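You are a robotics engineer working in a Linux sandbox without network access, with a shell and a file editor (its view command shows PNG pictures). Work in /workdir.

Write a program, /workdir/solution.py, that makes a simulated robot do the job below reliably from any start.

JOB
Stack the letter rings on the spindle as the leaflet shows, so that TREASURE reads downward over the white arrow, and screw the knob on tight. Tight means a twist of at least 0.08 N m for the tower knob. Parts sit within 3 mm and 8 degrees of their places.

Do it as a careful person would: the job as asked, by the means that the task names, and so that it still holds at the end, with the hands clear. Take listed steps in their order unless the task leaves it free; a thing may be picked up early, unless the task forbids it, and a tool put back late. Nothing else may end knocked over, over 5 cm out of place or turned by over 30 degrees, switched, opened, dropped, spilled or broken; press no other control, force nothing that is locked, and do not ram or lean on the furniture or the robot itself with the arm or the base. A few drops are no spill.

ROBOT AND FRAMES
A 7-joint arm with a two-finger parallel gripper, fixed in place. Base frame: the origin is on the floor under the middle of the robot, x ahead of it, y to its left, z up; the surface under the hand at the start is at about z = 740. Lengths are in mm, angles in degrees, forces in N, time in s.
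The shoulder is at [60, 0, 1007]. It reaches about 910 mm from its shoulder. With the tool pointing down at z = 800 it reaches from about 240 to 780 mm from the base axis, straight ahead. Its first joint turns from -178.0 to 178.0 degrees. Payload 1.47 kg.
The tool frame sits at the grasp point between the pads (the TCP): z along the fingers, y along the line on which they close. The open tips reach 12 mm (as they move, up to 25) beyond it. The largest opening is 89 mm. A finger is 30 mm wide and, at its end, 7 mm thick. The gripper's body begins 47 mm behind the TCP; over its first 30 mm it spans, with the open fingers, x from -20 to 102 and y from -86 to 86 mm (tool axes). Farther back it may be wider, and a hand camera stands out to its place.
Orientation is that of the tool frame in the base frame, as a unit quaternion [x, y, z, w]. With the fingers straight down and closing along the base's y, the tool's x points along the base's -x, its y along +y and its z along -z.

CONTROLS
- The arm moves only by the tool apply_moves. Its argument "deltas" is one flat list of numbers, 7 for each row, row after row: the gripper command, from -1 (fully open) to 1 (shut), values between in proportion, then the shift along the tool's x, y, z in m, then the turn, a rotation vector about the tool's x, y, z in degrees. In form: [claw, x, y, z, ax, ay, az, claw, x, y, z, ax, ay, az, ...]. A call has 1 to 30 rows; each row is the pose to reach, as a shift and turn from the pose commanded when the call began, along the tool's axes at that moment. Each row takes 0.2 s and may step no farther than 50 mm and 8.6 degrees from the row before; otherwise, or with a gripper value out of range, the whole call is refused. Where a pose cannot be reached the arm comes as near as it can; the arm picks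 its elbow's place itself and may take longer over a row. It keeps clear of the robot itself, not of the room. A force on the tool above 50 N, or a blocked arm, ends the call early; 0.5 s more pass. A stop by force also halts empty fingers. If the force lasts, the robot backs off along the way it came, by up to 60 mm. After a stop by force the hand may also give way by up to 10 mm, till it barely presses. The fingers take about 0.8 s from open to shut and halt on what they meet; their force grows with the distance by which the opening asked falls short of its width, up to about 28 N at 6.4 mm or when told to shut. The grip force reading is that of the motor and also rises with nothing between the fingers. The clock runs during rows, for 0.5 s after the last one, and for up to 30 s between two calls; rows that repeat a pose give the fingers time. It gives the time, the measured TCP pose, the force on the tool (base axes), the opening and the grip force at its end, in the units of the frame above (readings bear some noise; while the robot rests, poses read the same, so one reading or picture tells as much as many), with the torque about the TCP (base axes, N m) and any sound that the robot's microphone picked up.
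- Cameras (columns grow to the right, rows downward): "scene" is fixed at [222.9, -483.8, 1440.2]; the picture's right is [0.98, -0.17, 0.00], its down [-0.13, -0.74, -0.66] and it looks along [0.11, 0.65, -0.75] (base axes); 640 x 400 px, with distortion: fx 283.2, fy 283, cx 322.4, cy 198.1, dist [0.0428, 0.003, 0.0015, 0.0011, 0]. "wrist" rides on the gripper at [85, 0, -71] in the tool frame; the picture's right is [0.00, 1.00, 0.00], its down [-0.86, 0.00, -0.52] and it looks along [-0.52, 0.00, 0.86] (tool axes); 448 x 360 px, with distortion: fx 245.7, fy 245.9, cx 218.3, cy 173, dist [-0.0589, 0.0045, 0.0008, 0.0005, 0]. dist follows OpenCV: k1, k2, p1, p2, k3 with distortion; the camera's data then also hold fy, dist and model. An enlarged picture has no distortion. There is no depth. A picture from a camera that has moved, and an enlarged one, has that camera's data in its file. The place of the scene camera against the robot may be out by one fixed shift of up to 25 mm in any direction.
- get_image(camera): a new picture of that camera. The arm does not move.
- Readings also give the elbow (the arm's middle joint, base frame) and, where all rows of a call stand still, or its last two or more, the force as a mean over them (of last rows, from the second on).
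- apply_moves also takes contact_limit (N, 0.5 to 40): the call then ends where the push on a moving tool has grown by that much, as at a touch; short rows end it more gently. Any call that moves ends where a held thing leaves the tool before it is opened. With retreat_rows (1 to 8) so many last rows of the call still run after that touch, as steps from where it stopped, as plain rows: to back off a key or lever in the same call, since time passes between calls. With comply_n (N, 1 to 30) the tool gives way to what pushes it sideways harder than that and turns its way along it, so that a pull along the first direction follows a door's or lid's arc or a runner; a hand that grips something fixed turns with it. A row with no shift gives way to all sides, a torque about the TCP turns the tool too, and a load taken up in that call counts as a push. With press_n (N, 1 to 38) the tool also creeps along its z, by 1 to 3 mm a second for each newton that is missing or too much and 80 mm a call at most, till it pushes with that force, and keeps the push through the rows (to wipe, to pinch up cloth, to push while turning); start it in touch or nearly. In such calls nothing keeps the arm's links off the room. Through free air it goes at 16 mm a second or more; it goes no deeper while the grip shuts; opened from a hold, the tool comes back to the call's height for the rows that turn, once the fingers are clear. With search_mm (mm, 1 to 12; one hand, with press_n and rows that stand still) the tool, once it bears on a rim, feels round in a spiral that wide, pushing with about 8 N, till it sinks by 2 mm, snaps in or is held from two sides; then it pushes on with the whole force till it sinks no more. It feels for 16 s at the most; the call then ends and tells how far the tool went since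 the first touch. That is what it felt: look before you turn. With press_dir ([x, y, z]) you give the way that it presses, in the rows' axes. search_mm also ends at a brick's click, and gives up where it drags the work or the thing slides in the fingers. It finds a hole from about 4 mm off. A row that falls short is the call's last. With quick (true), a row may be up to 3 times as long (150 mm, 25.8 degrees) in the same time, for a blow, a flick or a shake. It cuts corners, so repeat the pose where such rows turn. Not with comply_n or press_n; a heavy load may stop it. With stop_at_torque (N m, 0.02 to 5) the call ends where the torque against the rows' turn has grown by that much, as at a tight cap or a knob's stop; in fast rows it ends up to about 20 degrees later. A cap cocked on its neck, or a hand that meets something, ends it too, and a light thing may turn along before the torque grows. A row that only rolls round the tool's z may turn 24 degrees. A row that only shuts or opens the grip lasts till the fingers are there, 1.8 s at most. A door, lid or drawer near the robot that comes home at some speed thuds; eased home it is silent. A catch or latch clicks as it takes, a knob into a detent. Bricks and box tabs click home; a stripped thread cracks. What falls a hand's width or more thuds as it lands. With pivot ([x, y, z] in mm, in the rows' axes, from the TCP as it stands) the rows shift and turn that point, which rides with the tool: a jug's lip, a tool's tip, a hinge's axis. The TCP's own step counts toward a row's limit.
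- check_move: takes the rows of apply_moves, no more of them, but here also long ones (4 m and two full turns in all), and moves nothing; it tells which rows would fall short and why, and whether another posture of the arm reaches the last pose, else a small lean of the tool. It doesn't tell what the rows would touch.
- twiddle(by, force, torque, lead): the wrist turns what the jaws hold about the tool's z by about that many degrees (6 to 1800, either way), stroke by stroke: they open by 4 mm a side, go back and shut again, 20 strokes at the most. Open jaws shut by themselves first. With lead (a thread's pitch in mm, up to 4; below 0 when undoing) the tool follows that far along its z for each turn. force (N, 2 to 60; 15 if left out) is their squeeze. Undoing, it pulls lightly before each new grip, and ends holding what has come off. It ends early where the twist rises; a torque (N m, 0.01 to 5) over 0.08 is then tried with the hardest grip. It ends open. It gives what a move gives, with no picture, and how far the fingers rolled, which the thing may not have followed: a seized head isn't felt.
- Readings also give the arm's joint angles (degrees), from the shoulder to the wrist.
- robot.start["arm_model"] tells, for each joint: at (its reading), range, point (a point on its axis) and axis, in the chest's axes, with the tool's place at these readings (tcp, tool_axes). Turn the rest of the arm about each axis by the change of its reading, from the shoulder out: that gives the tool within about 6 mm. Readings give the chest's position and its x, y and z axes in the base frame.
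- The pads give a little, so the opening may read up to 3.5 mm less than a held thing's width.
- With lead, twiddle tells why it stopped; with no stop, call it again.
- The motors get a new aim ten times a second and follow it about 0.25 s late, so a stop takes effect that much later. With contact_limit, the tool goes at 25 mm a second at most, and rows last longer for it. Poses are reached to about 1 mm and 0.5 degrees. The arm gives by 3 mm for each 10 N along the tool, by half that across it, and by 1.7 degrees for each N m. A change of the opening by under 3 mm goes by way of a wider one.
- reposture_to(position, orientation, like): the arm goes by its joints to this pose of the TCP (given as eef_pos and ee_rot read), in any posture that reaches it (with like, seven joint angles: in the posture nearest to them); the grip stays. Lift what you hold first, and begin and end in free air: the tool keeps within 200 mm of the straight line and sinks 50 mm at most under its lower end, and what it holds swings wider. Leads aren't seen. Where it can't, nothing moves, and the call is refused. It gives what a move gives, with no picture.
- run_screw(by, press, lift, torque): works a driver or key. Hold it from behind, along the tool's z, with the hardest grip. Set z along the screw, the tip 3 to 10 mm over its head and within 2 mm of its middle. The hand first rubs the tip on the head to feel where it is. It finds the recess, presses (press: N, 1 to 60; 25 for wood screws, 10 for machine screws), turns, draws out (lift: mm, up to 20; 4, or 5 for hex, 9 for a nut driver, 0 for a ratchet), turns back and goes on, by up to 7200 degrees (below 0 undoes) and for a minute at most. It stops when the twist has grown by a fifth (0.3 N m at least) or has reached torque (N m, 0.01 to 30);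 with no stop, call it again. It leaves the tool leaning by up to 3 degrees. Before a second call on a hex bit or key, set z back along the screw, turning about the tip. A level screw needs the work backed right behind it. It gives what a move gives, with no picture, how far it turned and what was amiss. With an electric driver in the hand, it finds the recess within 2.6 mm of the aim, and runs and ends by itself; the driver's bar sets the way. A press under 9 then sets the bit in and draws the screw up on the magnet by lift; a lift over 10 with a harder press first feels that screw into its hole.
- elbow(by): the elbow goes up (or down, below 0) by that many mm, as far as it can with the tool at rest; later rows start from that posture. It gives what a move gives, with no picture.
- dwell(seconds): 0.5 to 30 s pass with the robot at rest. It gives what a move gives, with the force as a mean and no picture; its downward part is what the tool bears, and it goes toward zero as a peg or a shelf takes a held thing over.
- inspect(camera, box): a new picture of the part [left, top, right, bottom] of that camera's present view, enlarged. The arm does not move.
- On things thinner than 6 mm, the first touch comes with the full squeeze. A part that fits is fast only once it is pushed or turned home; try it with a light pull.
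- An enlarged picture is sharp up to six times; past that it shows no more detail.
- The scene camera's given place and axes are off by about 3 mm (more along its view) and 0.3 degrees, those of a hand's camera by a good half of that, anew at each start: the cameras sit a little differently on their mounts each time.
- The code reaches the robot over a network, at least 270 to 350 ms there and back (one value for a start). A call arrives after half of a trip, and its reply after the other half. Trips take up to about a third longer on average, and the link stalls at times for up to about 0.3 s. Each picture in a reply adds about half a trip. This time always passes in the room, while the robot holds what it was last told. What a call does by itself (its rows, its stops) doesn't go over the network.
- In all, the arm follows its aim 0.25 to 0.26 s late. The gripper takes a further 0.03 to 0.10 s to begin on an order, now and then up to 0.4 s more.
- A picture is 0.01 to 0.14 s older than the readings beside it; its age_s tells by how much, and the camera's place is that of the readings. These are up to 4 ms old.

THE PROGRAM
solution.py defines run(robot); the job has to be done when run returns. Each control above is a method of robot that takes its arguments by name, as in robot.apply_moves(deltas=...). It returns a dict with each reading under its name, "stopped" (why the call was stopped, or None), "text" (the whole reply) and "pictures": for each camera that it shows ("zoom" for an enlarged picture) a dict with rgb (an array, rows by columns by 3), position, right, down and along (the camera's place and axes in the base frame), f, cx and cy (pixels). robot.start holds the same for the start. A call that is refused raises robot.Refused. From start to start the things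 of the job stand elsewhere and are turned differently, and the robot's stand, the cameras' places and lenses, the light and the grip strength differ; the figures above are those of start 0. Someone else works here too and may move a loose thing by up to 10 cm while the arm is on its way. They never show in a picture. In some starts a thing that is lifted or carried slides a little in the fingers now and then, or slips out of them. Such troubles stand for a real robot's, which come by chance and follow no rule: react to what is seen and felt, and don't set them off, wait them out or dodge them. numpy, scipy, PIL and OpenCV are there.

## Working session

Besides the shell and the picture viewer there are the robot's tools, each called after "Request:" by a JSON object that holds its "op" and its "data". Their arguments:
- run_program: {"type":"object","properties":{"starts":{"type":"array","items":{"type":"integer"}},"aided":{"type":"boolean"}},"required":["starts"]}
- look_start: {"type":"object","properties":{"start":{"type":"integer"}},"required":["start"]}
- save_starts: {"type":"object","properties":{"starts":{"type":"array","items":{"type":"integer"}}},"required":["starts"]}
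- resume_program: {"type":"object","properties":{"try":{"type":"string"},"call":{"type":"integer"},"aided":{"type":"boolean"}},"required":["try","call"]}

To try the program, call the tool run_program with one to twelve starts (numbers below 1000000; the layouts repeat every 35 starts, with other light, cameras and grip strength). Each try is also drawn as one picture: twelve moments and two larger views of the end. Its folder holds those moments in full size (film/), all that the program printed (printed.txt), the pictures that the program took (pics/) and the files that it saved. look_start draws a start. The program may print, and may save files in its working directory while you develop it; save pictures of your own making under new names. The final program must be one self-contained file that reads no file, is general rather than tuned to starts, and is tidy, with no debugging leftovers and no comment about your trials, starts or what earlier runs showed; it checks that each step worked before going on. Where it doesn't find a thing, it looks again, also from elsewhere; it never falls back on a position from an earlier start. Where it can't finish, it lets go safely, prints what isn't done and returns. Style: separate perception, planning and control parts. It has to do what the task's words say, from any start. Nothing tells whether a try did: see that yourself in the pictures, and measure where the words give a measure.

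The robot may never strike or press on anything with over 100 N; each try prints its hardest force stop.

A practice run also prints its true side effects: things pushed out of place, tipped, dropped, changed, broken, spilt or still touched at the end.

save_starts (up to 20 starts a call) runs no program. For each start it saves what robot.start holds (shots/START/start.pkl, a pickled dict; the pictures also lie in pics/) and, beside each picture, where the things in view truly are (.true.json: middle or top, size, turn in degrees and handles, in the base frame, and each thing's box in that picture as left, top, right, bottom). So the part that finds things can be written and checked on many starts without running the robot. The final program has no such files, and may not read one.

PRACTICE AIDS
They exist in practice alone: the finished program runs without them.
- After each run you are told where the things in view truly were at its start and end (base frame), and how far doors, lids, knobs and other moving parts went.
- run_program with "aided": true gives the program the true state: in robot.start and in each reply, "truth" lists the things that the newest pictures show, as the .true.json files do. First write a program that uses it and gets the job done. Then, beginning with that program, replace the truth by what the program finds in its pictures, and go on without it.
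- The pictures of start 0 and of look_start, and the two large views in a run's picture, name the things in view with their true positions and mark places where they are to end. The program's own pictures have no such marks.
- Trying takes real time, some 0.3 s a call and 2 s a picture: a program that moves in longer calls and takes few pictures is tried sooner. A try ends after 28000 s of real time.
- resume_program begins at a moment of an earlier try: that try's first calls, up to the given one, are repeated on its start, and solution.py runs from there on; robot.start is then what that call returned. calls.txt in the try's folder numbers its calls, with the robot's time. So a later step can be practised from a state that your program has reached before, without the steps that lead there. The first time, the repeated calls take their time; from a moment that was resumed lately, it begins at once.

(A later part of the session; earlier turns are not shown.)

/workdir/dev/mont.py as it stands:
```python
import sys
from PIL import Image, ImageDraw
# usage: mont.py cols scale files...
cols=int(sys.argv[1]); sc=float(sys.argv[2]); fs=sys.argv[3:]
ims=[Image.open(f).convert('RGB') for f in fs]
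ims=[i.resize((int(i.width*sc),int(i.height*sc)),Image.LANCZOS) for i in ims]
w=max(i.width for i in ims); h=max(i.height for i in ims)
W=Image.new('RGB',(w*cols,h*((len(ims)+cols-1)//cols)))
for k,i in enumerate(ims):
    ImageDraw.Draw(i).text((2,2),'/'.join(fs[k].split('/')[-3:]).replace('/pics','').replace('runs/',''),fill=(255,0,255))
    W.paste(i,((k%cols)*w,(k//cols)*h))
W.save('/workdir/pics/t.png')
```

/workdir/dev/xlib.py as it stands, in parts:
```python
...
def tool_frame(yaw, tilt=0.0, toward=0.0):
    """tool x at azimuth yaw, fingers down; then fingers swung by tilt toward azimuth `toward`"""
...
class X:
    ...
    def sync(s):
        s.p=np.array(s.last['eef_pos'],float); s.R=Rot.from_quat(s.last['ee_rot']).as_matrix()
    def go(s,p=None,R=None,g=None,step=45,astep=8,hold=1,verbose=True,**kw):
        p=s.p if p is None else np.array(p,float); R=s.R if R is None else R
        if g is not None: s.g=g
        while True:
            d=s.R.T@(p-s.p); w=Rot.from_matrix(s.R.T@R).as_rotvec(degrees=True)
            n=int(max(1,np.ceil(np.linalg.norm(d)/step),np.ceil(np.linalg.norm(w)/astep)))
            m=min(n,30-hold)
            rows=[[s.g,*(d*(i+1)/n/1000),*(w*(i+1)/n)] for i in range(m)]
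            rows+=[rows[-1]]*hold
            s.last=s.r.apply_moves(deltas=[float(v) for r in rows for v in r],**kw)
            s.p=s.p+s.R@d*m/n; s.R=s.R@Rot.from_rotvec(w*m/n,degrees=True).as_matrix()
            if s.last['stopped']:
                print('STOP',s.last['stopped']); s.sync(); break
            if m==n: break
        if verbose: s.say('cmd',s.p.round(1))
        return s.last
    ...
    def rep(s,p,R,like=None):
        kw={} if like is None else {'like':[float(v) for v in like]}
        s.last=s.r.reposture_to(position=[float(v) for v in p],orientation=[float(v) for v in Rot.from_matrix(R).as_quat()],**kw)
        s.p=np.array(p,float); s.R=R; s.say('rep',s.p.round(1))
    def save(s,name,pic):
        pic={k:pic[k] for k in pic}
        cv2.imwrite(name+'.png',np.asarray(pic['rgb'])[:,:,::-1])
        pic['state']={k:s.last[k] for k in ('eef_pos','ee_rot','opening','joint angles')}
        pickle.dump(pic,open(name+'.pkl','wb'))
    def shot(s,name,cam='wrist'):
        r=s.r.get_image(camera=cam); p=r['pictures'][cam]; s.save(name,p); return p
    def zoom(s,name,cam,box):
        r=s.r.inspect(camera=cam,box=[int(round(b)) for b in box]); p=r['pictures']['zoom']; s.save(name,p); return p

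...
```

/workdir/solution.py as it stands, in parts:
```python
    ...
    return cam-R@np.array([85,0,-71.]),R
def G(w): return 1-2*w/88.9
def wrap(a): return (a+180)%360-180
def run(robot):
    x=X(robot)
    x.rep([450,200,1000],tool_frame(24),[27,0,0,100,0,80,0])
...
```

```bash
cd /workdir/runs/006_start0; grep -E "^(cmd|STOP|---|\[\(|sound|heard)" printed.txt | cut -c1-210 | head -64; grep -iE "sound|click|thud" printed.txt; python3 ../../dev/mont.py 4 1 h0.png a0.png b0.png h1.png a1.png b1.png h4.png a7.png b7.png hk.png ak.png h6.png
```

```text
--- ring 0 95.7256364969637 -69.2743635030363
cmd [626.  64. 930.] t 6.6 pos [626.5, 63.3, 929.7] rerr [-0.01  0.16 -0.05] F [0.2, 0.1, 0.1] M [0.0, 0.0, 0.0] op 68.0 0.0 q [10.4, 21.0, -4.7, 95.8, 2.0, 63.4, -90.7]
cmd [626.  64. 765.] t 8.4 pos [627.2, 65.1, 765.3] rerr [-0.01  0.16 -0.05] F [-0.4, 0.3, -0.7] M [0.01, 0.02, 0.01] op 68.0 0.1 q [10.8, 35.0, -4.7, 103.6, 4.1, 41.8, -91.8]
cmd [626.  64. 765.] t 10.5 pos [627.3, 65.0, 765.8] rerr [-0.01  0.16 -0.05] F [0.9, 0.4, 0.5] M [-0.01, -0.01, 0.03] op 47.4 27.8 q [10.8, 34.9, -4.7, 103.6, 4.1, 41.7, -91.8]
cmd [626.  64. 930.] t 12.4 pos [626.1, 64.1, 929.2] rerr [-0.01  0.16 -0.05] F [0.1, 0.5, 0.1] M [0.05, 0.02, 0.01] op 47.4 27.4 q [10.3, 21.0, -4.5, 96.0, 1.8, 63.2, -90.4]
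cmd [610.5 132.  930. ] t 16.1 pos [610.3, 131.2, 930.0] rerr [-0.13  0.1   0.33] F [-0.7, 0.2, -0.9] M [0.01, -0.02, 0.01] op 47.4 27.6 q [24.0, 20.5, -12.3, 97.0, 4.7, 63.0, -3.2]
cmd [595. 200. 930.] t 19.4 pos [595.4, 200.0, 930.6] rerr [ 0.09 -0.07  0.05] F [-0.2, 0.9, -0.8] M [-0.01, 0.04, -0.01] op 47.4 27.8 q [39.9, 22.6, -23.0, 95.4, 9.6, 63.9, 83.4]
cmd [594.6 200.  912. ] t 20.6 pos [594.4, 199.6, 912.3] rerr [0.   0.   0.05] F [-0.6, -0.2, 0.1] M [-0.01, -0.02, 0.02] op 47.4 27.9 q [39.7, 23.4, -22.7, 97.3, 10.0, 61.3, 83.1]
cmd [594.6 200.  838. ] t 25.1 pos [594.7, 199.7, 837.4] rerr [0.   0.   0.05] F [1.5, 0.0, 0.0] M [0.0, 0.0, -0.01] op 46.9 25.8 q [38.5, 29.1, -20.8, 101.9, 12.7, 51.3, 81.4]
cmd [594.6 200.  838. ] t 26.7 pos [594.8, 199.8, 838.7] rerr [0.   0.   0.05] F [0.9, 0.1, -0.5] M [0.0, 0.01, 0.03] op 61.5 0.0 q [38.6, 29.0, -20.8, 101.9, 12.7, 51.4, 81.4]
cmd [594.6 200.  930. ] t 28.4 pos [593.9, 200.1, 931.1] rerr [ 0.09 -0.07  0.05] F [0.4, 0.2, -0.4] M [-0.02, 0.0, -0.01] op 61.5 0.0 q [39.3, 22.2, -22.1, 95.8, 9.1, 63.8, 83.8]
[([595.0, 200.0, 772.0], -80.0), ([595.0, 200.0, 811.0], -90.0)]
--- ring 1 47.715300387786115 6.715300387786115
cmd [591. 364. 930.] t 32.9 pos [590.6, 364.2, 929.8] rerr [ 0.05 -0.1   0.19] F [-1.0, -0.6, 0.0] M [0.02, 0.03, -0.01] op 67.6 0.0 q [34.9, 36.9, -0.6, 71.4, 0.4, 71.7, -13.6]
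cmd [591. 364. 765.] t 34.8 pos [589.7, 364.4, 765.5] rerr [ 0.05 -0.1   0.08] F [0.2, 0.2, 0.2] M [-0.02, 0.02, 0.01] op 67.6 0.0 q [34.5, 47.4, 0.0, 81.5, 0.0, 51.1, -13.3]
cmd [591. 364. 765.] t 36.9 pos [589.6, 364.2, 764.8] rerr [ 0.05 -0.1   0.08] F [0.1, 0.0, -0.5] M [0.02, -0.03, -0.02] op 47.7 27.3 q [34.5, 47.5, 0.1, 81.5, 0.0, 51.0, -13.3]
cmd [591. 364. 930.] t 38.9 pos [590.7, 364.0, 931.0] rerr [ 0.05 -0.1   0.08] F [0.6, -0.1, -0.2] M [0.01, 0.03, 0.01] op 47.7 27.8 q [35.3, 36.7, -1.3, 71.4, 0.8, 71.8, -13.8]
cmd [595. 200. 930.] t 41.7 pos [595.0, 199.5, 931.0] rerr [ 0.12 -0.11  0.05] F [0.7, -0.5, -0.6] M [-0.03, -0.03, 0.0] op 47.7 28.0 q [29.4, 21.2, -10.6, 95.7, 4.3, 63.3, 10.8]
cmd [595.  200.5 912. ] t 43.0 pos [595.0, 200.2, 912.2] rerr [ 0.12 -0.11  0.17] F [-0.4, 0.7, -0.3] M [-0.02, 0.0, 0.0] op 47.7 27.8 q [29.3, 22.2, -10.3, 97.4, 4.5, 60.6, 10.6]
cmd [595.  200.5 838. ] t 47.5 pos [594.5, 200.1, 837.6] rerr [ 0.12 -0.11  0.17] F [0.0, 0.5, -0.3] M [-0.02, -0.02, 0.0] op 47.7 28.2 q [28.6, 27.7, -9.3, 102.3, 5.7, 50.4, 9.9]
cmd [595.  200.5 838. ] t 49.3 pos [594.5, 200.1, 837.7] rerr [ 0.12 -0.11  0.17] F [-0.1, -0.3, -0.7] M [-0.03, 0.05, 0.01] op 61.7 0.1 q [28.7, 27.6, -9.3, 102.3, 5.7, 50.4, 9.9]
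cmd [595.  200.5 930. ] t 51.1 pos [595.0, 201.1, 929.3] rerr [ 0.12 -0.11  0.17] F [0.0, -0.4, 0.2] M [0.01, -0.02, 0.02] op 61.7 0.0 q [28.7, 21.4, -9.6, 95.7, 4.0, 63.2, 11.1]
[([595.0, 200.0, 772.0], -80.0), ([595.0, 200.0, 785.0], -94.0), ([595.0, 200.0, 811.0], -90.0)]
--- ring 2 -46.88757028441596 87.11242971558404
cmd [364. 112. 930.] t 54.0 pos [364.9, 112.5, 930.4] rerr [-0.11  0.05 -0.14] F [0.3, -0.1, 0.0] M [0.02, 0.02, 0.02] op 68.4 0.1 q [30.3, -26.6, -9.3, 148.2, -5.0, 58.2, 71.6]
cmd [364. 112. 765.] t 55.8 pos [363.7, 111.8, 765.4] rerr [-0.16  0.2  -0.04] F [-0.8, -1.4, -1.1] M [0.01, -0.02, 0.05] op 68.4 0.0 q [30.4, -0.9, -10.2, 158.9, -0.7, 22.2, 67.7]
cmd [364. 112. 765.] t 57.9 pos [363.6, 111.5, 765.7] rerr [-0.11  0.05 -0.04] F [0.0, 0.7, -0.7] M [0.02, 0.01, 0.0] op 48.0 27.9 q [30.4, -1.0, -10.2, 158.9, -0.7, 22.2, 67.7]
cmd [364. 112. 930.] t 59.7 pos [363.9, 111.5, 930.2] rerr [-0.11  0.05 -0.04] F [-0.9, 0.8, 0.4] M [-0.02, -0.02, -0.02] op 48.0 27.7 q [30.5, -26.8, -9.7, 148.3, -5.3, 58.3, 71.5]
cmd [595. 200. 930.] t 64.6 pos [595.3, 200.6, 929.5] rerr [-0.24  0.09  0.13] F [0.2, 0.7, 0.7] M [-0.02, -0.02, -0.01] op 46.7 25.1 q [33.6, 22.0, -15.4, 95.3, 6.2, 63.7, -70.6]
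cmd [594.7 199.4 912. ] t 65.8 pos [595.0, 198.8, 911.7] rerr [-0.16  0.   -0.03] F [-0.6, -0.3, -0.1] M [-0.04, 0.07, 0.01] op 46.7 25.0 q [33.4, 22.7, -15.1, 97.2, 6.4, 61.0, -70.9]
cmd [594.7 199.4 838. ] t 70.5 pos [594.9, 199.5, 838.6] rerr [-0.   -0.16  0.13] F [1.4, 1.9, 1.8] M [0.08, 0.01, 0.03] op 46.7 24.6 q [32.1, 28.0, -13.4, 102.1, 8.1, 50.8, -72.0]
cmd [594.7 199.4 838. ] t 72.1 pos [594.9, 199.1, 838.7] rerr [-0.   -0.16  0.13] F [0.1, -0.6, -0.7] M [0.02, 0.01, -0.02] op 61.8 0.1 q [32.1, 27.9, -13.4, 102.1, 8.0, 50.8, -72.0]
cmd [594.7 199.4 930. ] t 73.8 pos [595.0, 200.0, 929.9] rerr [-0.   -0.16  0.13] F [0.0, -0.3, -0.4] M [0.0, -0.01, 0.01] op 61.8 0.0 q [32.0, 21.5, -13.5, 95.7, 5.5, 63.3, -70.3]
[([595.0, 200.0, 772.0], -80.0), ([595.0, 200.0, 785.0], -94.0), ([595.0, 200.0, 798.0], -80.0), ([595.0, 200.0, 811.0], -90.0)]
--- ring 3 60.222781333737714 -9.777218666262286
cmd [436. 221. 930.] t 76.1 pos [435.8, 220.2, 929.8] rerr [ 0.27 -0.24  0.03] F [0.0, -0.4, -0.1] M [0.04, 0.02, 0.01] op 67.6 0.0 q [41.0, -4.3, -10.5, 128.1, -0.9, 55.8, -29.2]
cmd [436. 221. 765.] t 77.9 pos [436.2, 220.7, 765.2] rerr [0.04 0.16 0.03] F [0.7, 0.5, 0.0] M [0.0, 0.02, -0.04] op 67.6 0.1 q [42.7, 15.8, -11.8, 135.9, 6.7, 28.9, -34.8]
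cmd [436. 221. 765.] t 80.0 pos [436.2, 220.8, 765.4] rerr [0.04 0.16 0.03] F [-0.6, -0.4, -0.4] M [-0.01, 0.01, 0.0] op 47.1 28.0 q [42.7, 15.7, -11.8, 136.0, 6.7, 28.8, -34.8]
cmd [436. 221. 930.] t 81.8 pos [436.8, 221.1, 930.3] rerr [0.04 0.16 0.03] F [-0.7, 0.1, 0.4] M [0.0, 0.02, 0.06] op 47.1 27.9 q [42.8, -3.9, -12.2, 127.5, -0.9, 56.3, -29.2]
cmd [595. 200. 930.] t 85.1 pos [595.6, 199.9, 929.6] rerr [-0.12 -0.1   0.14] F [-0.8, 0.4, -0.2] M [-0.02, 0.02, 0.01] op 47.1 27.3 q [38.7, 22.5, -21.6, 95.4, 8.9, 63.7, 24.4]
cmd [594.4 200.1 912. ] t 86.3 pos [594.3, 199.9, 912.1] rerr [-0.12 -0.1   0.15] F [0.4, 0.3, -0.5] M [0.0, 0.02, 0.01] op 47.1 27.9 q [38.6, 23.2, -21.2, 97.4, 9.2, 61.1, 24.2]
cmd [594.4 200.1 838. ] t 90.8 pos [594.3, 200.3, 838.2] rerr [-0.12 -0.1   0.15] F [-1.0, 0.3, 0.0] M [0.0, 0.02, 0.0] op 47.1 27.6 q [37.4, 28.7, -19.3, 102.0, 11.6, 51.2, 22.7]
cmd [594.4 200.1 838. ] t 92.5 pos [594.2, 200.2, 837.9] rerr [-0.12 -0.1   0.15] F [-0.2, 0.5, -0.2] M [0.0, 0.02, 0.02] op 62.2 0.2 q [37.4, 28.7, -19.3, 102.1, 11.6, 51.1, 22.6]
cmd [594.4 200.1 930. ] t 94.1 pos [594.0, 201.1, 930.0] rerr [-0.12 -0.1   0.15] F [0.1, 0.0, -0.9] M [-0.01, 0.02, 0.04] op 62.2 0.0 q [37.8, 22.1, -20.2, 95.8, 8.2, 63.5, 24.9]
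[([595.0, 200.0, 772.0], -80.0), ([595.0, 200.0, 785.0], -94.0), ([595.0, 200.0, 798.0], -80.0), ([595.0, 200.0, 811.0], -86.0), ([595.0, 200.0, 811.0], -90.0)]
--- ring 4 -63 120
cmd [710. 332. 930.] t 96.8 pos [689.3, 309.6, 929.7] rerr [ 0.1  -0.06  9.1 ] F [0.2, -0.5, -0.2] M [-0.03, 0.02, 0.01] op 68.1 0.1 q [31.4, 62.4, -20.5, 28.5, 18.2, 90.6, 75.7]
cmd [710. 332. 765.] t 98.6 pos [693.6, 311.2, 770.1] rerr [ 0.45 -0.81  9.1 ] F [0.8, 0.0, 6.1] M [0.2, -0.21, -0.02] op 69.2 2.5 q [36.7, 64.7, -22.0, 52.5, 22.0, 65.3, 71.5]
cmd [710. 332. 765.] t 101.0 pos [693.9, 311.9, 777.1] rerr [ 0.44 -0.81  9.25] F [-4.0, -1.3, 15.5] M [0.09, 0.14, 0.0] op 0.0 21.9 q [36.6, 64.2, -22.0, 52.1, 21.8, 66.0, 71.5]
STOP stopped in row 3: the held thing left the tool; the commanded pose is now the measured one
cmd [682.9 303.1 773. ] t 102.3 pos [682.9, 303.1, 773.0] rerr [0. 0. 0.] F [0.5, -0.4, -5.7] M [0.08, 0.0, 0.0] op 0.0 22.6 q [36.5, 63.9, -21.7, 52.6, 20.4, 68.9, 72.1]
cmd [639.  251.6 851.5] t 106.1 pos [644.0, 255.1, 876.9] rerr [ 1.37 -2.14 -0.12] F [0.0, -0.2, -0.5] M [-0.05, 0.01, -0.03] op 0.0 22.9 q [30.1, 35.7, -8.8, 83.1, 6.6, 59.1, -8.7]
cmd [595. 200. 930.] t 109.5 pos [597.2, 202.6, 953.5] rerr [ 1.16 -2.12  0.1 ] F [0.8, 0.0, -0.4] M [0.06, -0.03, 0.0] op 0.0 22.8 q [17.3, 18.8, 3.8, 95.6, -1.0, 63.2, -98.8]
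cmd [592.8 197.4 912. ] t 110.7 pos [595.7, 200.1, 935.1] rerr [ 1.16 -2.12  0.1 ] F [-0.9, 0.1, 0.3] M [0.01, -0.03, 0.0] op 0.0 22.5 q [17.1, 19.1, 3.8, 98.2, -1.0, 60.4, -98.9]
STOP stopped in row 8: the force on the tool changed by as much as was asked; the commanded pose now lies on the row's line, as far along as the tool got
cmd [596.7 200.7 907. ] t 113.7 pos [596.7, 200.7, 907.0] rerr [0. 0. 0.] F [0.0, -0.4, 0.4] M [0.01, 0.05, 0.02] op 0.0 22.5 q [16.9, 21.1, 4.0, 100.2, -1.3, 56.4, -98.8]
cmd [596.7 200.7 907. ] t 115.7 pos [597.0, 200.9, 906.7] rerr [ 0.1  -0.06  0.  ] F [-0.4, 0.0, 0.3] M [0.03, -0.01, -0.01] op 61.5 0.1 q [16.9, 21.1, 4.0, 100.2, -1.3, 56.4, -98.7]
cmd [596.7 200.7 930. ] t 116.9 pos [596.9, 200.1, 929.7] rerr [ 0.26 -0.02  0.  ] F [-0.2, 0.9, -0.4] M [0.0, 0.03, 0.03] op 61.5 0.1 q [16.6, 19.7, 4.2, 98.3, -1.0, 59.7, -99.1]
[([595.0, 200.0, 772.0], -80.0), ([595.0, 200.0, 785.0], -94.0), ([595.0, 200.0, 798.0], -80.0), ([595.0, 200.0, 811.0], -86.0), ([595.0, 200.0, 811.0], -90.0)]
--- ring 5 68.29762970424922 -47.70237029575078
cmd [445.   4. 930.] t 119.9 pos [444.6, 3.2, 927.9] rerr [ 0.32 -0.06  0.1 ] F [-0.7, -0.4, 0.1] M [-0.01, 0.01, -0.01] op 67.7 0.0 q [6.2, -13.7, -5.7, 138.0, -1.2, 55.6, -67.0]
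cmd [445.   4. 765.] t 121.7 pos [444.7, 4.7, 763.7] rerr [ 0.44  0.16 -0.06] F [0.2, -0.7, -0.1] M [-0.02, 0.02, 0.04] op 67.7 0.1 q [6.4, 8.6, -5.5, 146.6, 2.8, 25.0, -70.0]
cmd [445.   4. 765.] t 123.8 pos [444.8, 4.5, 763.8] rerr [ 0.35  0.1  -0.06] F [0.8, 0.4, 1.0] M [0.06, -0.02, 0.06] op 46.6 27.3 q [6.4, 8.5, -5.5, 146.7, 2.9, 25.0, -70.0]
cmd [445.   4. 930.] t 125.6 pos [444.7, 3.2, 929.6] rerr [0.35 0.1  0.1 ] F [0.1, 0.5, 0.5] M [0.03, 0.02, 0.0] op 46.6 27.3 q [6.2, -13.7, -5.6, 137.7, -1.2, 56.0, -67.0]
```

View /workdir/pics/t.png

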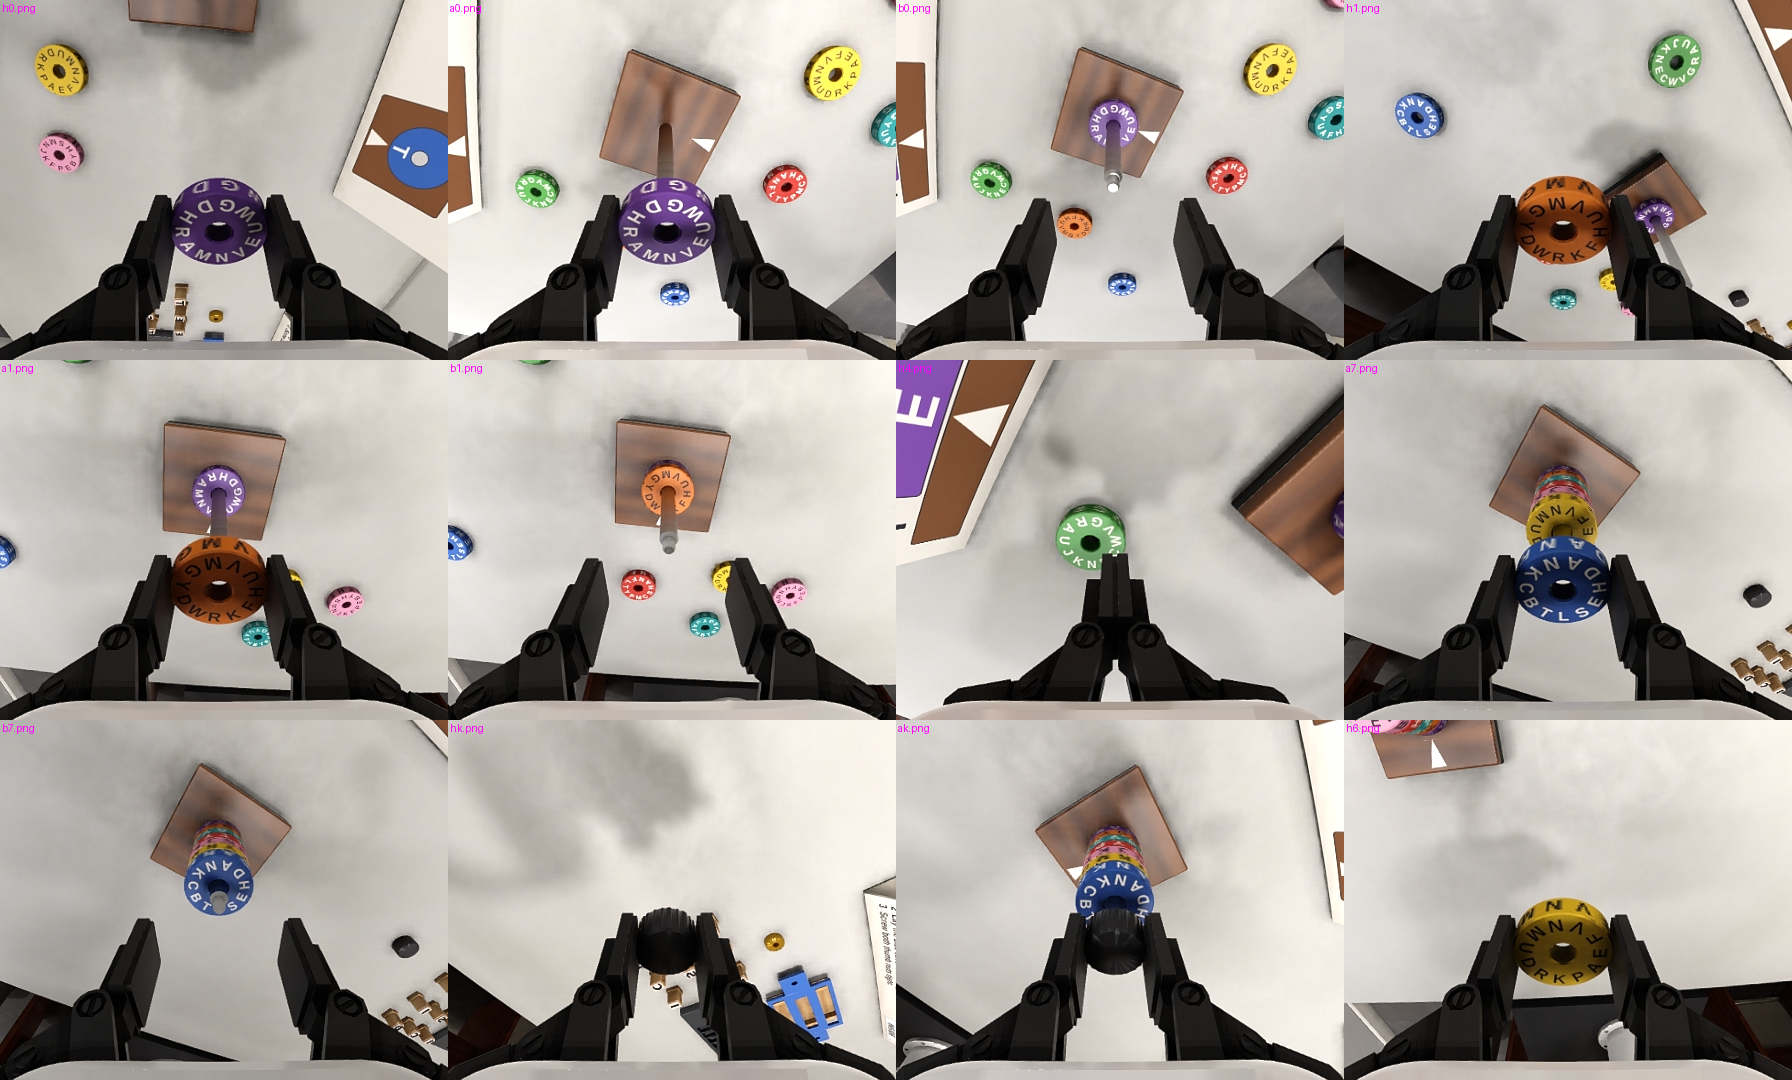

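```bash
cd /workdir; python3 - <<'E'
s=open('dev/xlib.py').read()
s=s.replace("        if g is not None: s.g=g\n","        if g is not None: s.g=g\n        if np.linalg.norm(np.array(s.last['eef_pos'])-s.p)>4: s.sync()\n")
s+='''
def G(w): return 1-2*w/88.9
def wrap(a): return (a+180)%360-180
'''
open('dev/xlib.py','w').write(s)
E
cat dev/xlib.py > solution.py; cat >> solution.py <<'E'
def run(robot):
    x=X(robot)
    x.rep([450,200,1000],tool_frame(24),[27,0,0,100,0,80,0])
    S=np.array([595,200.])
    rings=[(626,64,75),(591,364,-49),(364,112,136),(436,221,-20),(710,332,87),(445,4,26),(466,98,-133),(477,471,-86)]
    def turn(p,y0,y1,**kw):
        n=int(abs(y1-y0)//150)+1; p0=x.p.copy()
        for i in range(n): x.go(p0+(np.array(p)-p0)*(i+1)/n,tool_frame(y0+(y1-y0)*(i+1)/n),**kw)
    def truth(c,name):
        r=robot.get_image(camera='wrist'); x.save(name,r['pictures']['wrist'])
        T=[t for t in r['truth'] if np.hypot(t['centre'][0]-c[0],t['centre'][1]-c[1])<60]
        print('TRUTH',[(t['centre'],t['yaw'],t['tilt']) for t in T]); return T
    cur=24
    for i,(a,b,yaw) in enumerate(rings):
        if i==4:
            R=tool_frame(12,35,12); off=R@np.array([-12,0,19.])
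            x.go([560,300,930]); x.go(np.array([a,b,800])-off+[0,0,80],R,g=G(66))
            x.go(np.array([a,b,747])-off,step=10,contact_limit=6); x.go(g=1,hold=3)
            x.go(x.p+[0,0,40]); x.shot('lean')
            a,b=591,364
            x.go(np.array([a,b,787])-off); x.go(np.array([a,b,745])-off,step=5,contact_limit=4)
            x.go(g=G(66),hold=2); x.go(x.p+[0,0,120]); x.go([a,b,900],tool_frame(12)); cur=12
            t=truth((a,b),'moved')[0]; a,b=t['centre'][:2]; yaw=t['yaw']
        d=wrap(-90-yaw)
        az=np.degrees(np.arctan2(b,a-60))
        y0=(az+20)/2-d/2; y0=yaw+15+30*round((y0-yaw-15)/30); y1=y0+d
        print('--- ring',i,y0,y1)
        turn([a,b,930],cur,y0,g=G(68))
        x.go([a,b,765])
        x.go(g=1,hold=3)
        x.go([a,b,930])
        turn([*S,930],y0,y1); cur=y1
        x.zoom(f'h{i}','wrist',[218-80,222-64,218+80,222+64])
        e=np.array(x.last['eef_pos'])-x.p
        x.go([*(S-e[:2]),912])
        z=max(882-47+3,765+13*i+25)
        x.go([*x.p[:2],z],step=5,contact_limit=8)
        truth(S,f'a{i}')
        x.go(g=G(62),hold=2)
        x.go([*x.p[:2],930])
        truth(S,f'b{i}')
    a,b=603,-115
    turn([a,b,930],cur,60,g=G(50))
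    x.go([a,b,769]); x.go(g=1,hold=3); x.go([a,b,940]); x.zoom(f'hk','wrist',[218-80,222-64,218+80,222+64])
    x.go([*S,940]); e=np.array(x.last['eef_pos'])-x.p
    x.go([*(S-e[:2]),916])
    x.go([*x.p[:2],895],step=2,contact_limit=4)
    truth(S,'ak')
    for k in range(4):
        r=robot.twiddle(by=1800,force=15,torque=0.15,lead=1.25); print(r['text']); x.last=r; x.sync()
        truth(S,f'k{k}')
E
```

```text
(no output)
```

Request:
{"op": "run_program", "data": {"starts": [0], "aided": true}}

```text
start 0: the program ran to its end; ended at 389 s after 128 calls; force stops 0; side effects: none; picture: runs/007_start0/film.png
truly, at the start (base frame, mm): letter ring middle [626.0, 64.0, 746.0], turned 75.0 degrees; letter ring middle [591.0, 364.0, 746.0], turned -49.0 degrees; letter ring middle [364.0, 112.0, 746.0], turned 136.0 degrees; letter ring middle [436.0, 221.0, 746.0], turned -20.0 degrees; letter ring middle [710.0, 332.0, 746.0], turned 87.0 degrees; letter ring middle [445.0, 4.0, 746.0], turned 26.0 degrees; letter ring middle [466.0, 98.0, 746.0], turned -133.0 degrees; letter ring middle [477.0, 471.0, 746.0], turned -86.0 degrees; tower knob middle [603.0, -115.0, 749.0], turned 5.0 degrees; code tower base middle [595.0, 200.0, 811.0], turned -90.0 degrees
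truly, at the end (base frame, mm): letter ring middle [593.0, 201.0, 772.0], turned -98.0 degrees; letter ring middle [594.0, 201.0, 785.0], turned -105.0 degrees; letter ring middle [594.0, 201.0, 798.0], turned -91.0 degrees; letter ring middle [593.0, 201.0, 811.0], turned -105.0 degrees; letter ring middle [593.0, 201.0, 824.0], turned -105.0 degrees; letter ring middle [593.0, 201.0, 837.0], turned -105.0 degrees; letter ring middle [594.0, 201.0, 850.0], turned -105.0 degrees; letter ring middle [594.0, 201.0, 863.0], turned -105.0 degrees; tower knob middle [594.0, 201.0, 881.0], turned -9.0 degrees; code tower base middle [594.0, 201.0, 811.0], turned -105.0 degrees; leaflet middle [878.0, 186.0, 873.0], turned -89.0 degrees
, -37.0, 0), ([595.0, 200.0, 811.0], -90.0, 0)]
t: 351.2
eef_pos: [594.5, 199.7, 903.2]
ee_rot: [-0.307, 0.952, 0.004, 0.003]
contact_force: [0.0, 0.3, -0.5]
mean force: [0.0, -0.08, 0.11]
moment: [0.02, 0.0, 0.01]
opening: 44.7
finger_force: 0.1
joint angles: [35.0, 23.0, -17.2, 98.6, 8.2, 59.1, 159.2]
elbow: [199.7, 80.0, 1255.8]
chest position: [0.0, -0.1, 1007.1]
chest axes: [[1.0, 0.0, 0.0], [0.0, 1.0, 0.0], [0.0, 0.0, 1.0]]
fingers rolled: 880.0
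strokes: 6
TRUTH [([595.0, 200.0, 772.0], -84.0, 0), ([595.0, 200.0, 785.0], -90.0, 0), ([595.0, 200.0, 798.0], -76.0, 0), ([595.0, 200.0, 811.0], -90.0, 0), ([595.0, 200.0, 824.0], -90.0, 0), ([595.0, 200.0, 837.0], -90.0, 0), ([595.0, 200.0, 850.0], -90.0, 0), ([595.0, 200.0, 863.0], -90.0, 0), ([595.0, 200.0, 882.0], 165.0, 0), ([595.0, 200.0, 811.0], -90.0, 0)]
t: 376.0
eef_pos: [594.6, 199.8, 902.3]
ee_rot: [0.776, -0.631, 0.0, -0.002]
contact_force: [0.3, -0.5, 0.0]
mean force: [0.07, -0.1, 0.01]
moment: [0.01, 0.04, 0.01]
opening: 44.5
finger_force: 0.1
joint angles: [26.3, 22.4, -6.9, 98.6, 3.3, 58.9, 96.6]
elbow: [205.8, 64.3, 1259.0]
chest position: [0.0, -0.1, 1007.1]
chest axes: [[1.0, 0.0, 0.0], [0.0, 1.0, 0.0], [0.0, 0.0, 1.0]]
fingers rolled: 135.0
strokes: 3
stopped: the twist at the wrist rose to the torque asked for
TRUTH [([594.0, 201.0, 772.0], -92.0, 0), ([595.0, 200.0, 785.0], -98.0, 0), ([595.0, 200.0, 798.0], -84.0, 0), ([594.0, 200.0, 811.0], -98.0, 0), ([594.0, 200.0, 824.0], -98.0, 0), ([594.0, 200.0, 837.0], -98.0, 0), ([594.0, 201.0, 850.0], -98.0, 0), ([594.0, 200.0, 863.0], -98.0, 0), ([594.0, 200.0, 881.0], -3.0, 0), ([594.0, 200.0, 811.0], -99.0, 0)]
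t: 388.1
eef_pos: [594.0, 199.2, 902.3]
ee_rot: [0.74, -0.673, -0.001, -0.002]
contact_force: [0.4, -0.4, 0.0]
mean force: [-0.09, 0.09, 0.03]
moment: [0.01, 0.0, 0.01]
opening: 44.5
finger_force: 0.0
joint angles: [27.0, 22.4, -7.7, 98.7, 3.8, 59.0, 102.5]
elbow: [207.7, 67.1, 1257.9]
chest position: [0.0, -0.1, 1007.1]
chest axes: [[1.0, 0.0, 0.0], [0.0, 1.0, 0.0], [0.0, 0.0, 1.0]]
fingers rolled: 2.0
strokes: 2
stopped: the twist at the wrist rose to the torque asked for
TRUTH [([593.0, 201.0, 772.0], -98.0, 0), ([594.0, 201.0, 785.0], -105.0, 0), ([594.0, 201.0, 798.0], -91.0, 0), ([593.0, 201.0, 811.0], -105.0, 0), ([593.0, 201.0, 824.0], -105.0, 0), ([593.0, 201.0, 837.0], -105.0, 0), ([594.0, 201.0, 850.0], -105.0, 0), ([594.0, 201.0, 863.0], -105.0, 0), ([594.0, 201.0, 881.0], -9.0, 0), ([594.0, 201.0, 811.0], -105.0, 0)]
```

```bash
cd /workdir/runs/007_start0; grep -E "^(STOP|---|TRUTH)" printed.txt | cut -c1-330; grep -A14 -B1 "ring 4" printed.txt | head -3;  awk '/--- ring 7/{f=1} f' printed.txt | tail -n +12 | grep -vE "^(chest|elbow|joint|TRUTH)" | cut -c1-300
```

```text
--- ring 0 90 -75
TRUTH [([595.0, 200.0, 825.0], -90.0, 0), ([595.0, 200.0, 811.0], -90.0, 0)]
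TRUTH [([595.0, 200.0, 772.0], -84.0, 0), ([595.0, 200.0, 811.0], -90.0, 0)]
--- ring 1 56 15
TRUTH [([595.0, 200.0, 772.0], -84.0, 0), ([595.0, 200.0, 820.0], -90.0, 0), ([595.0, 200.0, 811.0], -90.0, 0)]
TRUTH [([595.0, 200.0, 772.0], -84.0, 0), ([595.0, 200.0, 785.0], -90.0, 0), ([595.0, 200.0, 811.0], -90.0, 0)]
--- ring 2 -59 75
TRUTH [([595.0, 200.0, 772.0], -84.0, 0), ([595.0, 200.0, 785.0], -90.0, 0), ([595.0, 200.0, 820.0], -90.0, 0), ([595.0, 200.0, 811.0], -90.0, 0)]
TRUTH [([595.0, 200.0, 772.0], -84.0, 0), ([595.0, 200.0, 785.0], -90.0, 0), ([595.0, 200.0, 798.0], -76.0, 0), ([595.0, 200.0, 811.0], -90.0, 0)]
--- ring 3 55 -15
TRUTH [([595.0, 200.0, 772.0], -84.0, 0), ([595.0, 200.0, 785.0], -90.0, 0), ([595.0, 200.0, 798.0], -76.0, 0), ([595.0, 200.0, 820.0], -90.0, 0), ([595.0, 200.0, 811.0], -90.0, 0)]
TRUTH [([595.0, 200.0, 772.0], -84.0, 0), ([595.0, 200.0, 785.0], -90.0, 0), ([595.0, 200.0, 798.0], -76.0, 0), ([595.0, 200.0, 811.0], -90.0, 0), ([595.0, 200.0, 811.0], -90.0, 0)]
TRUTH [([592.0, 365.0, 746.0], 87.0, 0)]
--- ring 4 102.0 -75.0
TRUTH [([595.0, 200.0, 772.0], -84.0, 0), ([595.0, 200.0, 785.0], -90.0, 0), ([595.0, 200.0, 798.0], -76.0, 0), ([595.0, 200.0, 811.0], -90.0, 0), ([595.0, 200.0, 825.0], -90.0, 0), ([595.0, 200.0, 811.0], -90.0, 0)]
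TRUTH [([595.0, 200.0, 772.0], -84.0, 0), ([595.0, 200.0, 785.0], -90.0, 0), ([595.0, 200.0, 798.0], -76.0, 0), ([595.0, 200.0, 811.0], -90.0, 0), ([595.0, 200.0, 824.0], -90.0, 0), ([595.0, 200.0, 811.0], -90.0, 0)]
--- ring 5 71 -45
TRUTH [([595.0, 200.0, 772.0], -84.0, 0), ([595.0, 200.0, 785.0], -90.0, 0), ([595.0, 200.0, 798.0], -76.0, 0), ([595.0, 200.0, 811.0], -90.0, 0), ([595.0, 200.0, 824.0], -90.0, 0), ([595.0, 200.0, 838.0], -90.0, 0), ([595.0, 200.0, 811.0], -90.0, 0)]
TRUTH [([595.0, 200.0, 772.0], -84.0, 0), ([595.0, 200.0, 785.0], -90.0, 0), ([595.0, 200.0, 798.0], -76.0, 0), ([595.0, 200.0, 811.0], -90.0, 0), ([595.0, 200.0, 824.0], -90.0, 0), ([595.0, 200.0, 837.0], -90.0, 0), ([595.0, 200.0, 811.0], -90.0, 0)]
--- ring 6 2 45
TRUTH [([595.0, 200.0, 772.0], -84.0, 0), ([595.0, 200.0, 785.0], -90.0, 0), ([595.0, 200.0, 798.0], -76.0, 0), ([595.0, 200.0, 811.0], -90.0, 0), ([595.0, 200.0, 824.0], -90.0, 0), ([595.0, 200.0, 837.0], -90.0, 0), ([595.0, 200.0, 850.0], -90.0, 0), ([595.0, 200.0, 811.0], -90.0, 0)]
TRUTH [([595.0, 200.0, 772.0], -84.0, 0), ([595.0, 200.0, 785.0], -90.0, 0), ([595.0, 200.0, 798.0], -76.0, 0), ([595.0, 200.0, 811.0], -90.0, 0), ([595.0, 200.0, 824.0], -90.0, 0), ([595.0, 200.0, 837.0], -90.0, 0), ([595.0, 200.0, 850.0], -90.0, 0), ([595.0, 200.0, 811.0], -90.0, 0)]
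--- ring 7 49 45
TRUTH [([595.0, 200.0, 772.0], -84.0, 0), ([595.0, 200.0, 785.0], -90.0, 0), ([595.0, 200.0, 798.0], -76.0, 0), ([595.0, 200.0, 811.0], -90.0, 0), ([595.0, 200.0, 824.0], -90.0, 0), ([595.0, 200.0, 837.0], -90.0, 0), ([595.0, 200.0, 850.0], -90.0, 0), ([595.0, 200.0, 864.0], -90.0, 0), ([595.0, 200.0, 811.0], -90.0, 0)]
TRUTH [([595.0, 200.0, 772.0], -84.0, 0), ([595.0, 200.0, 785.0], -90.0, 0), ([595.0, 200.0, 798.0], -76.0, 0), ([595.0, 200.0, 811.0], -90.0, 0), ([595.0, 200.0, 824.0], -90.0, 0), ([595.0, 200.0, 837.0], -90.0, 0), ([595.0, 200.0, 850.0], -90.0, 0), ([595.0, 200.0, 863.0], -90.0, 0), ([595.0, 200.0, 811.0], -90.0, 0)]
STOP stopped in row 5: the force on the tool changed by as much as was asked; the commanded pose now lies on the row's line, as far along as the tool got
TRUTH [([595.0, 200.0, 772.0], -84.0, 0), ([595.0, 200.0, 785.0], -90.0, 0), ([595.0, 200.0, 798.0], -76.0, 0), ([595.0, 200.0, 811.0], -90.0, 0), ([595.0, 200.0, 824.0], -90.0, 0), ([595.0, 200.0, 837.0], -90.0, 0), ([595.0, 200.0, 850.0], -90.0, 0), ([595.0, 200.0, 863.0], -90.0, 0), ([595.0, 200.0, 889.0], 5.0, 0), ([595.0, 2
TRUTH [([595.0, 200.0, 772.0], -84.0, 0), ([595.0, 200.0, 785.0], -90.0, 0), ([595.0, 200.0, 798.0], -76.0, 0), ([595.0, 200.0, 811.0], -90.0, 0), ([595.0, 200.0, 824.0], -90.0, 0), ([595.0, 200.0, 837.0], -90.0, 0), ([595.0, 200.0, 850.0], -90.0, 0), ([595.0, 200.0, 863.0], -90.0, 0), ([595.0, 200.0, 885.0], -37.0, 0), ([595.0,
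TRUTH [([595.0, 200.0, 772.0], -84.0, 0), ([595.0, 200.0, 785.0], -90.0, 0), ([595.0, 200.0, 798.0], -76.0, 0), ([595.0, 200.0, 811.0], -90.0, 0), ([595.0, 200.0, 824.0], -90.0, 0), ([595.0, 200.0, 837.0], -90.0, 0), ([595.0, 200.0, 850.0], -90.0, 0), ([595.0, 200.0, 863.0], -90.0, 0), ([595.0, 200.0, 882.0], 165.0, 0), ([595.0,
TRUTH [([594.0, 201.0, 772.0], -92.0, 0), ([595.0, 200.0, 785.0], -98.0, 0), ([595.0, 200.0, 798.0], -84.0, 0), ([594.0, 200.0, 811.0], -98.0, 0), ([594.0, 200.0, 824.0], -98.0, 0), ([594.0, 200.0, 837.0], -98.0, 0), ([594.0, 201.0, 850.0], -98.0, 0), ([594.0, 200.0, 863.0], -98.0, 0), ([594.0, 200.0, 881.0], -3.0, 0), ([594.0, 
TRUTH [([593.0, 201.0, 772.0], -98.0, 0), ([594.0, 201.0, 785.0], -105.0, 0), ([594.0, 201.0, 798.0], -91.0, 0), ([593.0, 201.0, 811.0], -105.0, 0), ([593.0, 201.0, 824.0], -105.0, 0), ([593.0, 201.0, 837.0], -105.0, 0), ([594.0, 201.0, 850.0], -105.0, 0), ([594.0, 201.0, 863.0], -105.0, 0), ([594.0, 201.0, 881.0], -9.0, 0), ([5
TRUTH [([592.0, 365.0, 746.0], 87.0, 0)]
--- ring 4 102.0 -75.0
cmd [592. 365. 930.] t 124.2 pos [592.3, 364.4, 930.3] rerr [0.   0.   0.18] F [0.9, -0.4, 0.1] M [0.03, 0.03, -0.01] op 68.3 0.1 q [33.4, 37.3, 1.6, 70.5, -1.0, 72.1, -67.2]
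cmd [ 603. -115.  930.] t 211.4 pos [602.6, -114.5, 930.4] rerr [-0.06  0.1   0.  ] F [0.3, 0.3, -1.1] M [0.03, 0.02, -0.01] op 49.5 0.0 q [19.1, 21.5, -36.0, 99.7, 13.9, 63.4, -81.2]
cmd [ 603. -115.  769.] t 213.2 pos [602.8, -115.3, 769.2] rerr [-0.06  0.1   0.  ] F [0.0, -0.6, 0.2] M [-0.05, 0.0, -0.03] op 49.5 0.0 q [15.9, 36.5, -30.7, 106.9, 26.0, 43.8, -89.0]
cmd [ 603. -115.  769.] t 215.3 pos [602.9, -115.1, 769.4] rerr [-0.06  0.1   0.  ] F [0.0, -0.6, 0.0] M [0.01, -0.02, 0.02] op 29.6 27.4 q [15.9, 36.5, -30.7, 107.0, 26.0, 43.7, -89.0]
cmd [ 603. -115.  940.] t 217.1 pos [602.6, -116.2, 940.7] rerr [-0.06  0.1   0.  ] F [0.0, -0.5, 0.4] M [0.0, 0.03, 0.02] op 29.6 27.4 q [20.9, 21.5, -38.4, 98.6, 14.4, 65.0, -81.8]
cmd [595. 200. 940.] t 220.2 pos [594.4, 199.8, 938.2] rerr [-0.06  0.1   0.  ] F [-0.3, 0.6, -0.7] M [0.01, -0.04, 0.01] op 29.6 28.4 q [44.0, 22.9, -28.0, 94.6, 11.6, 65.5, -47.1]
cmd [595.6 200.2 916. ] t 221.4 pos [595.0, 199.9, 915.2] rerr [-0.06  0.1   0.  ] F [0.0, -0.4, -0.3] M [0.0, 0.0, 0.02] op 29.6 28.0 q [43.6, 24.2, -27.4, 96.7, 12.3, 62.2, -47.5]
STOP stopped in row 5: the force on the tool changed by as much as was asked; the commanded pose now lies on the row's line, as far along as the tool got
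cmd [594.7 199.6 909.1] t 223.2 pos [594.7, 199.6, 909.1] rerr [0. 0. 0.] F [-1.0, -2.6, 0.4] M [-0.07, 0.03, -0.03] op 29.6 28.1 q [43.5, 24.6, -27.2, 97.1, 12.3, 61.5, -47.5]
t: 288.0
eef_pos: [595.0, 199.6, 905.3]
ee_rot: [-0.14, 0.99, 0.008, 0.001]
contact_force: [-0.4, -1.0, 0.5]
mean force: [-0.15, -0.05, 0.06]
moment: [-0.02, 0.01, -0.02]
opening: 44.7
finger_force: 0.1
fingers rolled: 1130.0
strokes: 7
t: 351.2
eef_pos: [594.5, 199.7, 903.2]
ee_rot: [-0.307, 0.952, 0.004, 0.003]
contact_force: [0.0, 0.3, -0.5]
mean force: [0.0, -0.08, 0.11]
moment: [0.02, 0.0, 0.01]
opening: 44.7
finger_force: 0.1
fingers rolled: 880.0
strokes: 6
t: 376.0
eef_pos: [594.6, 199.8, 902.3]
ee_rot: [0.776, -0.631, 0.0, -0.002]
contact_force: [0.3, -0.5, 0.0]
mean force: [0.07, -0.1, 0.01]
moment: [0.01, 0.04, 0.01]
opening: 44.5
finger_force: 0.1
fingers rolled: 135.0
strokes: 3
stopped: the twist at the wrist rose to the torque asked for
t: 388.1
eef_pos: [594.0, 199.2, 902.3]
ee_rot: [0.74, -0.673, -0.001, -0.002]
contact_force: [0.4, -0.4, 0.0]
mean force: [-0.09, 0.09, 0.03]
moment: [0.01, 0.0, 0.01]
opening: 44.5
finger_force: 0.0
fingers rolled: 2.0
strokes: 2
stopped: the twist at the wrist rose to the torque asked for
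```

```bash
cd /workdir/runs; ls -l --time-style=full-iso 007_start0/*.pkl 007_start0/film.png 006_start0/film.png 006_start0/solution.py 006_start0/h0.pkl| awk '{print $7,$9}' | sort | head -50; cd 007_start0; grep -B12 "ring 4" printed.txt | cut -c1-220;  python3 ../../dev/mont.py 4 1 h0.png h1.png h2.png h3.png h4.png h5.png h6.png h7.png hk.png lean.png ak.png k3.png
```

```text
00:00:00.000000000 006_start0/film.png
00:00:00.000000000 007_start0/film.png
18:13:49.570949914 006_start0/solution.py
18:14:01.645726774 006_start0/h0.pkl
18:20:42.176713359 007_start0/h0.pkl
18:20:50.721164226 007_start0/a0.pkl
18:20:55.579128584 007_start0/b0.pkl
18:21:09.440508509 007_start0/h1.pkl
18:21:17.726414096 007_start0/a1.pkl
18:21:20.757164226 007_start0/b1.pkl
18:21:35.563201824 007_start0/h2.pkl
18:21:45.216602687 007_start0/a2.pkl
18:21:49.613164226 007_start0/b2.pkl
18:21:59.716105146 007_start0/h3.pkl
18:22:08.074644536 007_start0/a3.pkl
18:22:11.613674527 007_start0/b3.pkl
18:22:22.892739504 007_start0/lean.pkl
18:22:33.126325793 007_start0/moved.pkl
18:22:48.433856718 007_start0/h4.pkl
18:22:57.273164226 007_start0/a4.pkl
18:23:01.042303151 007_start0/b4.pkl
18:23:15.498187482 007_start0/h5.pkl
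18:23:22.038304459 007_start0/a5.pkl
18:23:26.947393764 007_start0/b5.pkl
18:23:36.831274115 007_start0/h6.pkl
18:23:44.814378367 007_start0/a6.pkl
18:23:49.977164226 007_start0/b6.pkl
18:24:00.324902023 007_start0/h7.pkl
18:24:10.063174660 007_start0/a7.pkl
18:24:18.446670000 007_start0/b7.pkl
18:24:25.563294853 007_start0/hk.pkl
18:24:36.106635466 007_start0/ak.pkl
18:27:48.531607669 007_start0/k0.pkl
18:31:47.381164226 007_start0/k1.pkl
18:33:22.712259985 007_start0/k2.pkl
18:34:17.042296639 007_start0/k3.pkl
TRUTH [([595.0, 200.0, 772.0], -84.0, 0), ([595.0, 200.0, 785.0], -90.0, 0), ([595.0, 200.0, 798.0], -76.0, 0), ([595.0, 200.0, 811.0], -90.0, 0), ([595.0, 200.0, 811.0], -90.0, 0)]
cmd [560. 300. 930.] t 98.0 pos [558.9, 300.1, 929.6] rerr [-0.14 -0.21  0.05] F [-0.1, 0.7, -0.8] M [-0.01, -0.02, -0.02] op 61.7 0.1 q [42.0, 23.8, -13.2, 92.5, 5.7, 64.3, 42.4]
cmd [709.  331.8 902.4] t 100.4 pos [709.8, 331.1, 901.6] rerr [ 0.02 -0.01  0.17] F [0.2, -0.4, 0.3] M [0.03, -0.04, 0.05] op 65.5 0.0 q [40.5, 36.4, -15.0, 92.7, -5.7, 18.4, 23.8]
cmd [709.  331.8 769.4] t 106.8 pos [708.8, 332.1, 769.5] rerr [ 0.14 -0.11  0.2 ] F [0.5, -1.9, -0.1] M [0.0, 0.01, -0.01] op 65.5 0.1 q [40.5, 51.1, -15.4, 92.2, -5.1, 4.7, 27.0]
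cmd [709.  331.8 769.4] t 108.8 pos [708.7, 332.0, 769.4] rerr [ 0.02 -0.01  0.17] F [-1.0, 0.4, 0.3] M [0.0, 0.0, -0.01] op 46.6 28.1 q [40.5, 51.1, -15.5, 92.2, -5.1, 4.7, 27.0]
cmd [709.  331.8 809.4] t 110.0 pos [709.1, 331.5, 810.5] rerr [ 0.14 -0.11  0.2 ] F [0.3, -0.2, 0.8] M [0.02, 0.01, -0.01] op 46.6 27.3 q [40.5, 46.0, -15.3, 93.5, -5.5, 8.4, 26.0]
cmd [590.  363.8 809.4] t 112.2 pos [588.4, 362.9, 809.5] rerr [ 0.09 -0.    0.31] F [-0.3, -0.5, -1.2] M [0.0, -0.03, 0.0] op 46.6 27.6 q [64.6, 36.4, -30.5, 115.8, -6.6, 1.0, 38.5]
cmd [590.  363.8 767.4] t 115.0 pos [590.7, 364.5, 769.6] rerr [ 0.14 -0.11  0.2 ] F [-0.7, -0.9, 4.5] M [-0.06, 0.05, 0.01] op 46.6 27.8 q [62.9, 42.4, -28.7, 114.0, -5.5, -3.0, 39.5]
cmd [590.  363.8 767.4] t 116.6 pos [590.7, 363.5, 767.4] rerr [ 0.14 -0.11  0.2 ] F [0.0, 0.2, 0.6] M [-0.02, -0.03, -0.03] op 65.8 0.0 q [62.8, 42.6, -28.7, 114.1, -5.4, -3.4, 39.5]
cmd [590.  363.8 887.4] t 118.2 pos [590.3, 363.0, 888.1] rerr [ 0.17 -0.1   0.09] F [0.8, -1.2, 0.6] M [0.02, 0.02, 0.0] op 65.8 0.1 q [67.6, 26.5, -33.7, 115.2, -8.2, 10.8, 36.4]
cmd [591. 364. 900.] t 120.3 pos [591.2, 363.8, 900.0] rerr [-0.01  0.11  0.06] F [0.7, -0.5, 0.0] M [0.02, 0.03, -0.03] op 65.8 0.1 q [44.9, 39.0, -15.5, 74.0, 10.5, 68.5, 16.7]
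TRUTH [([592.0, 365.0, 746.0], 87.0, 0)]
--- ring 4 102.0 -75.0
```

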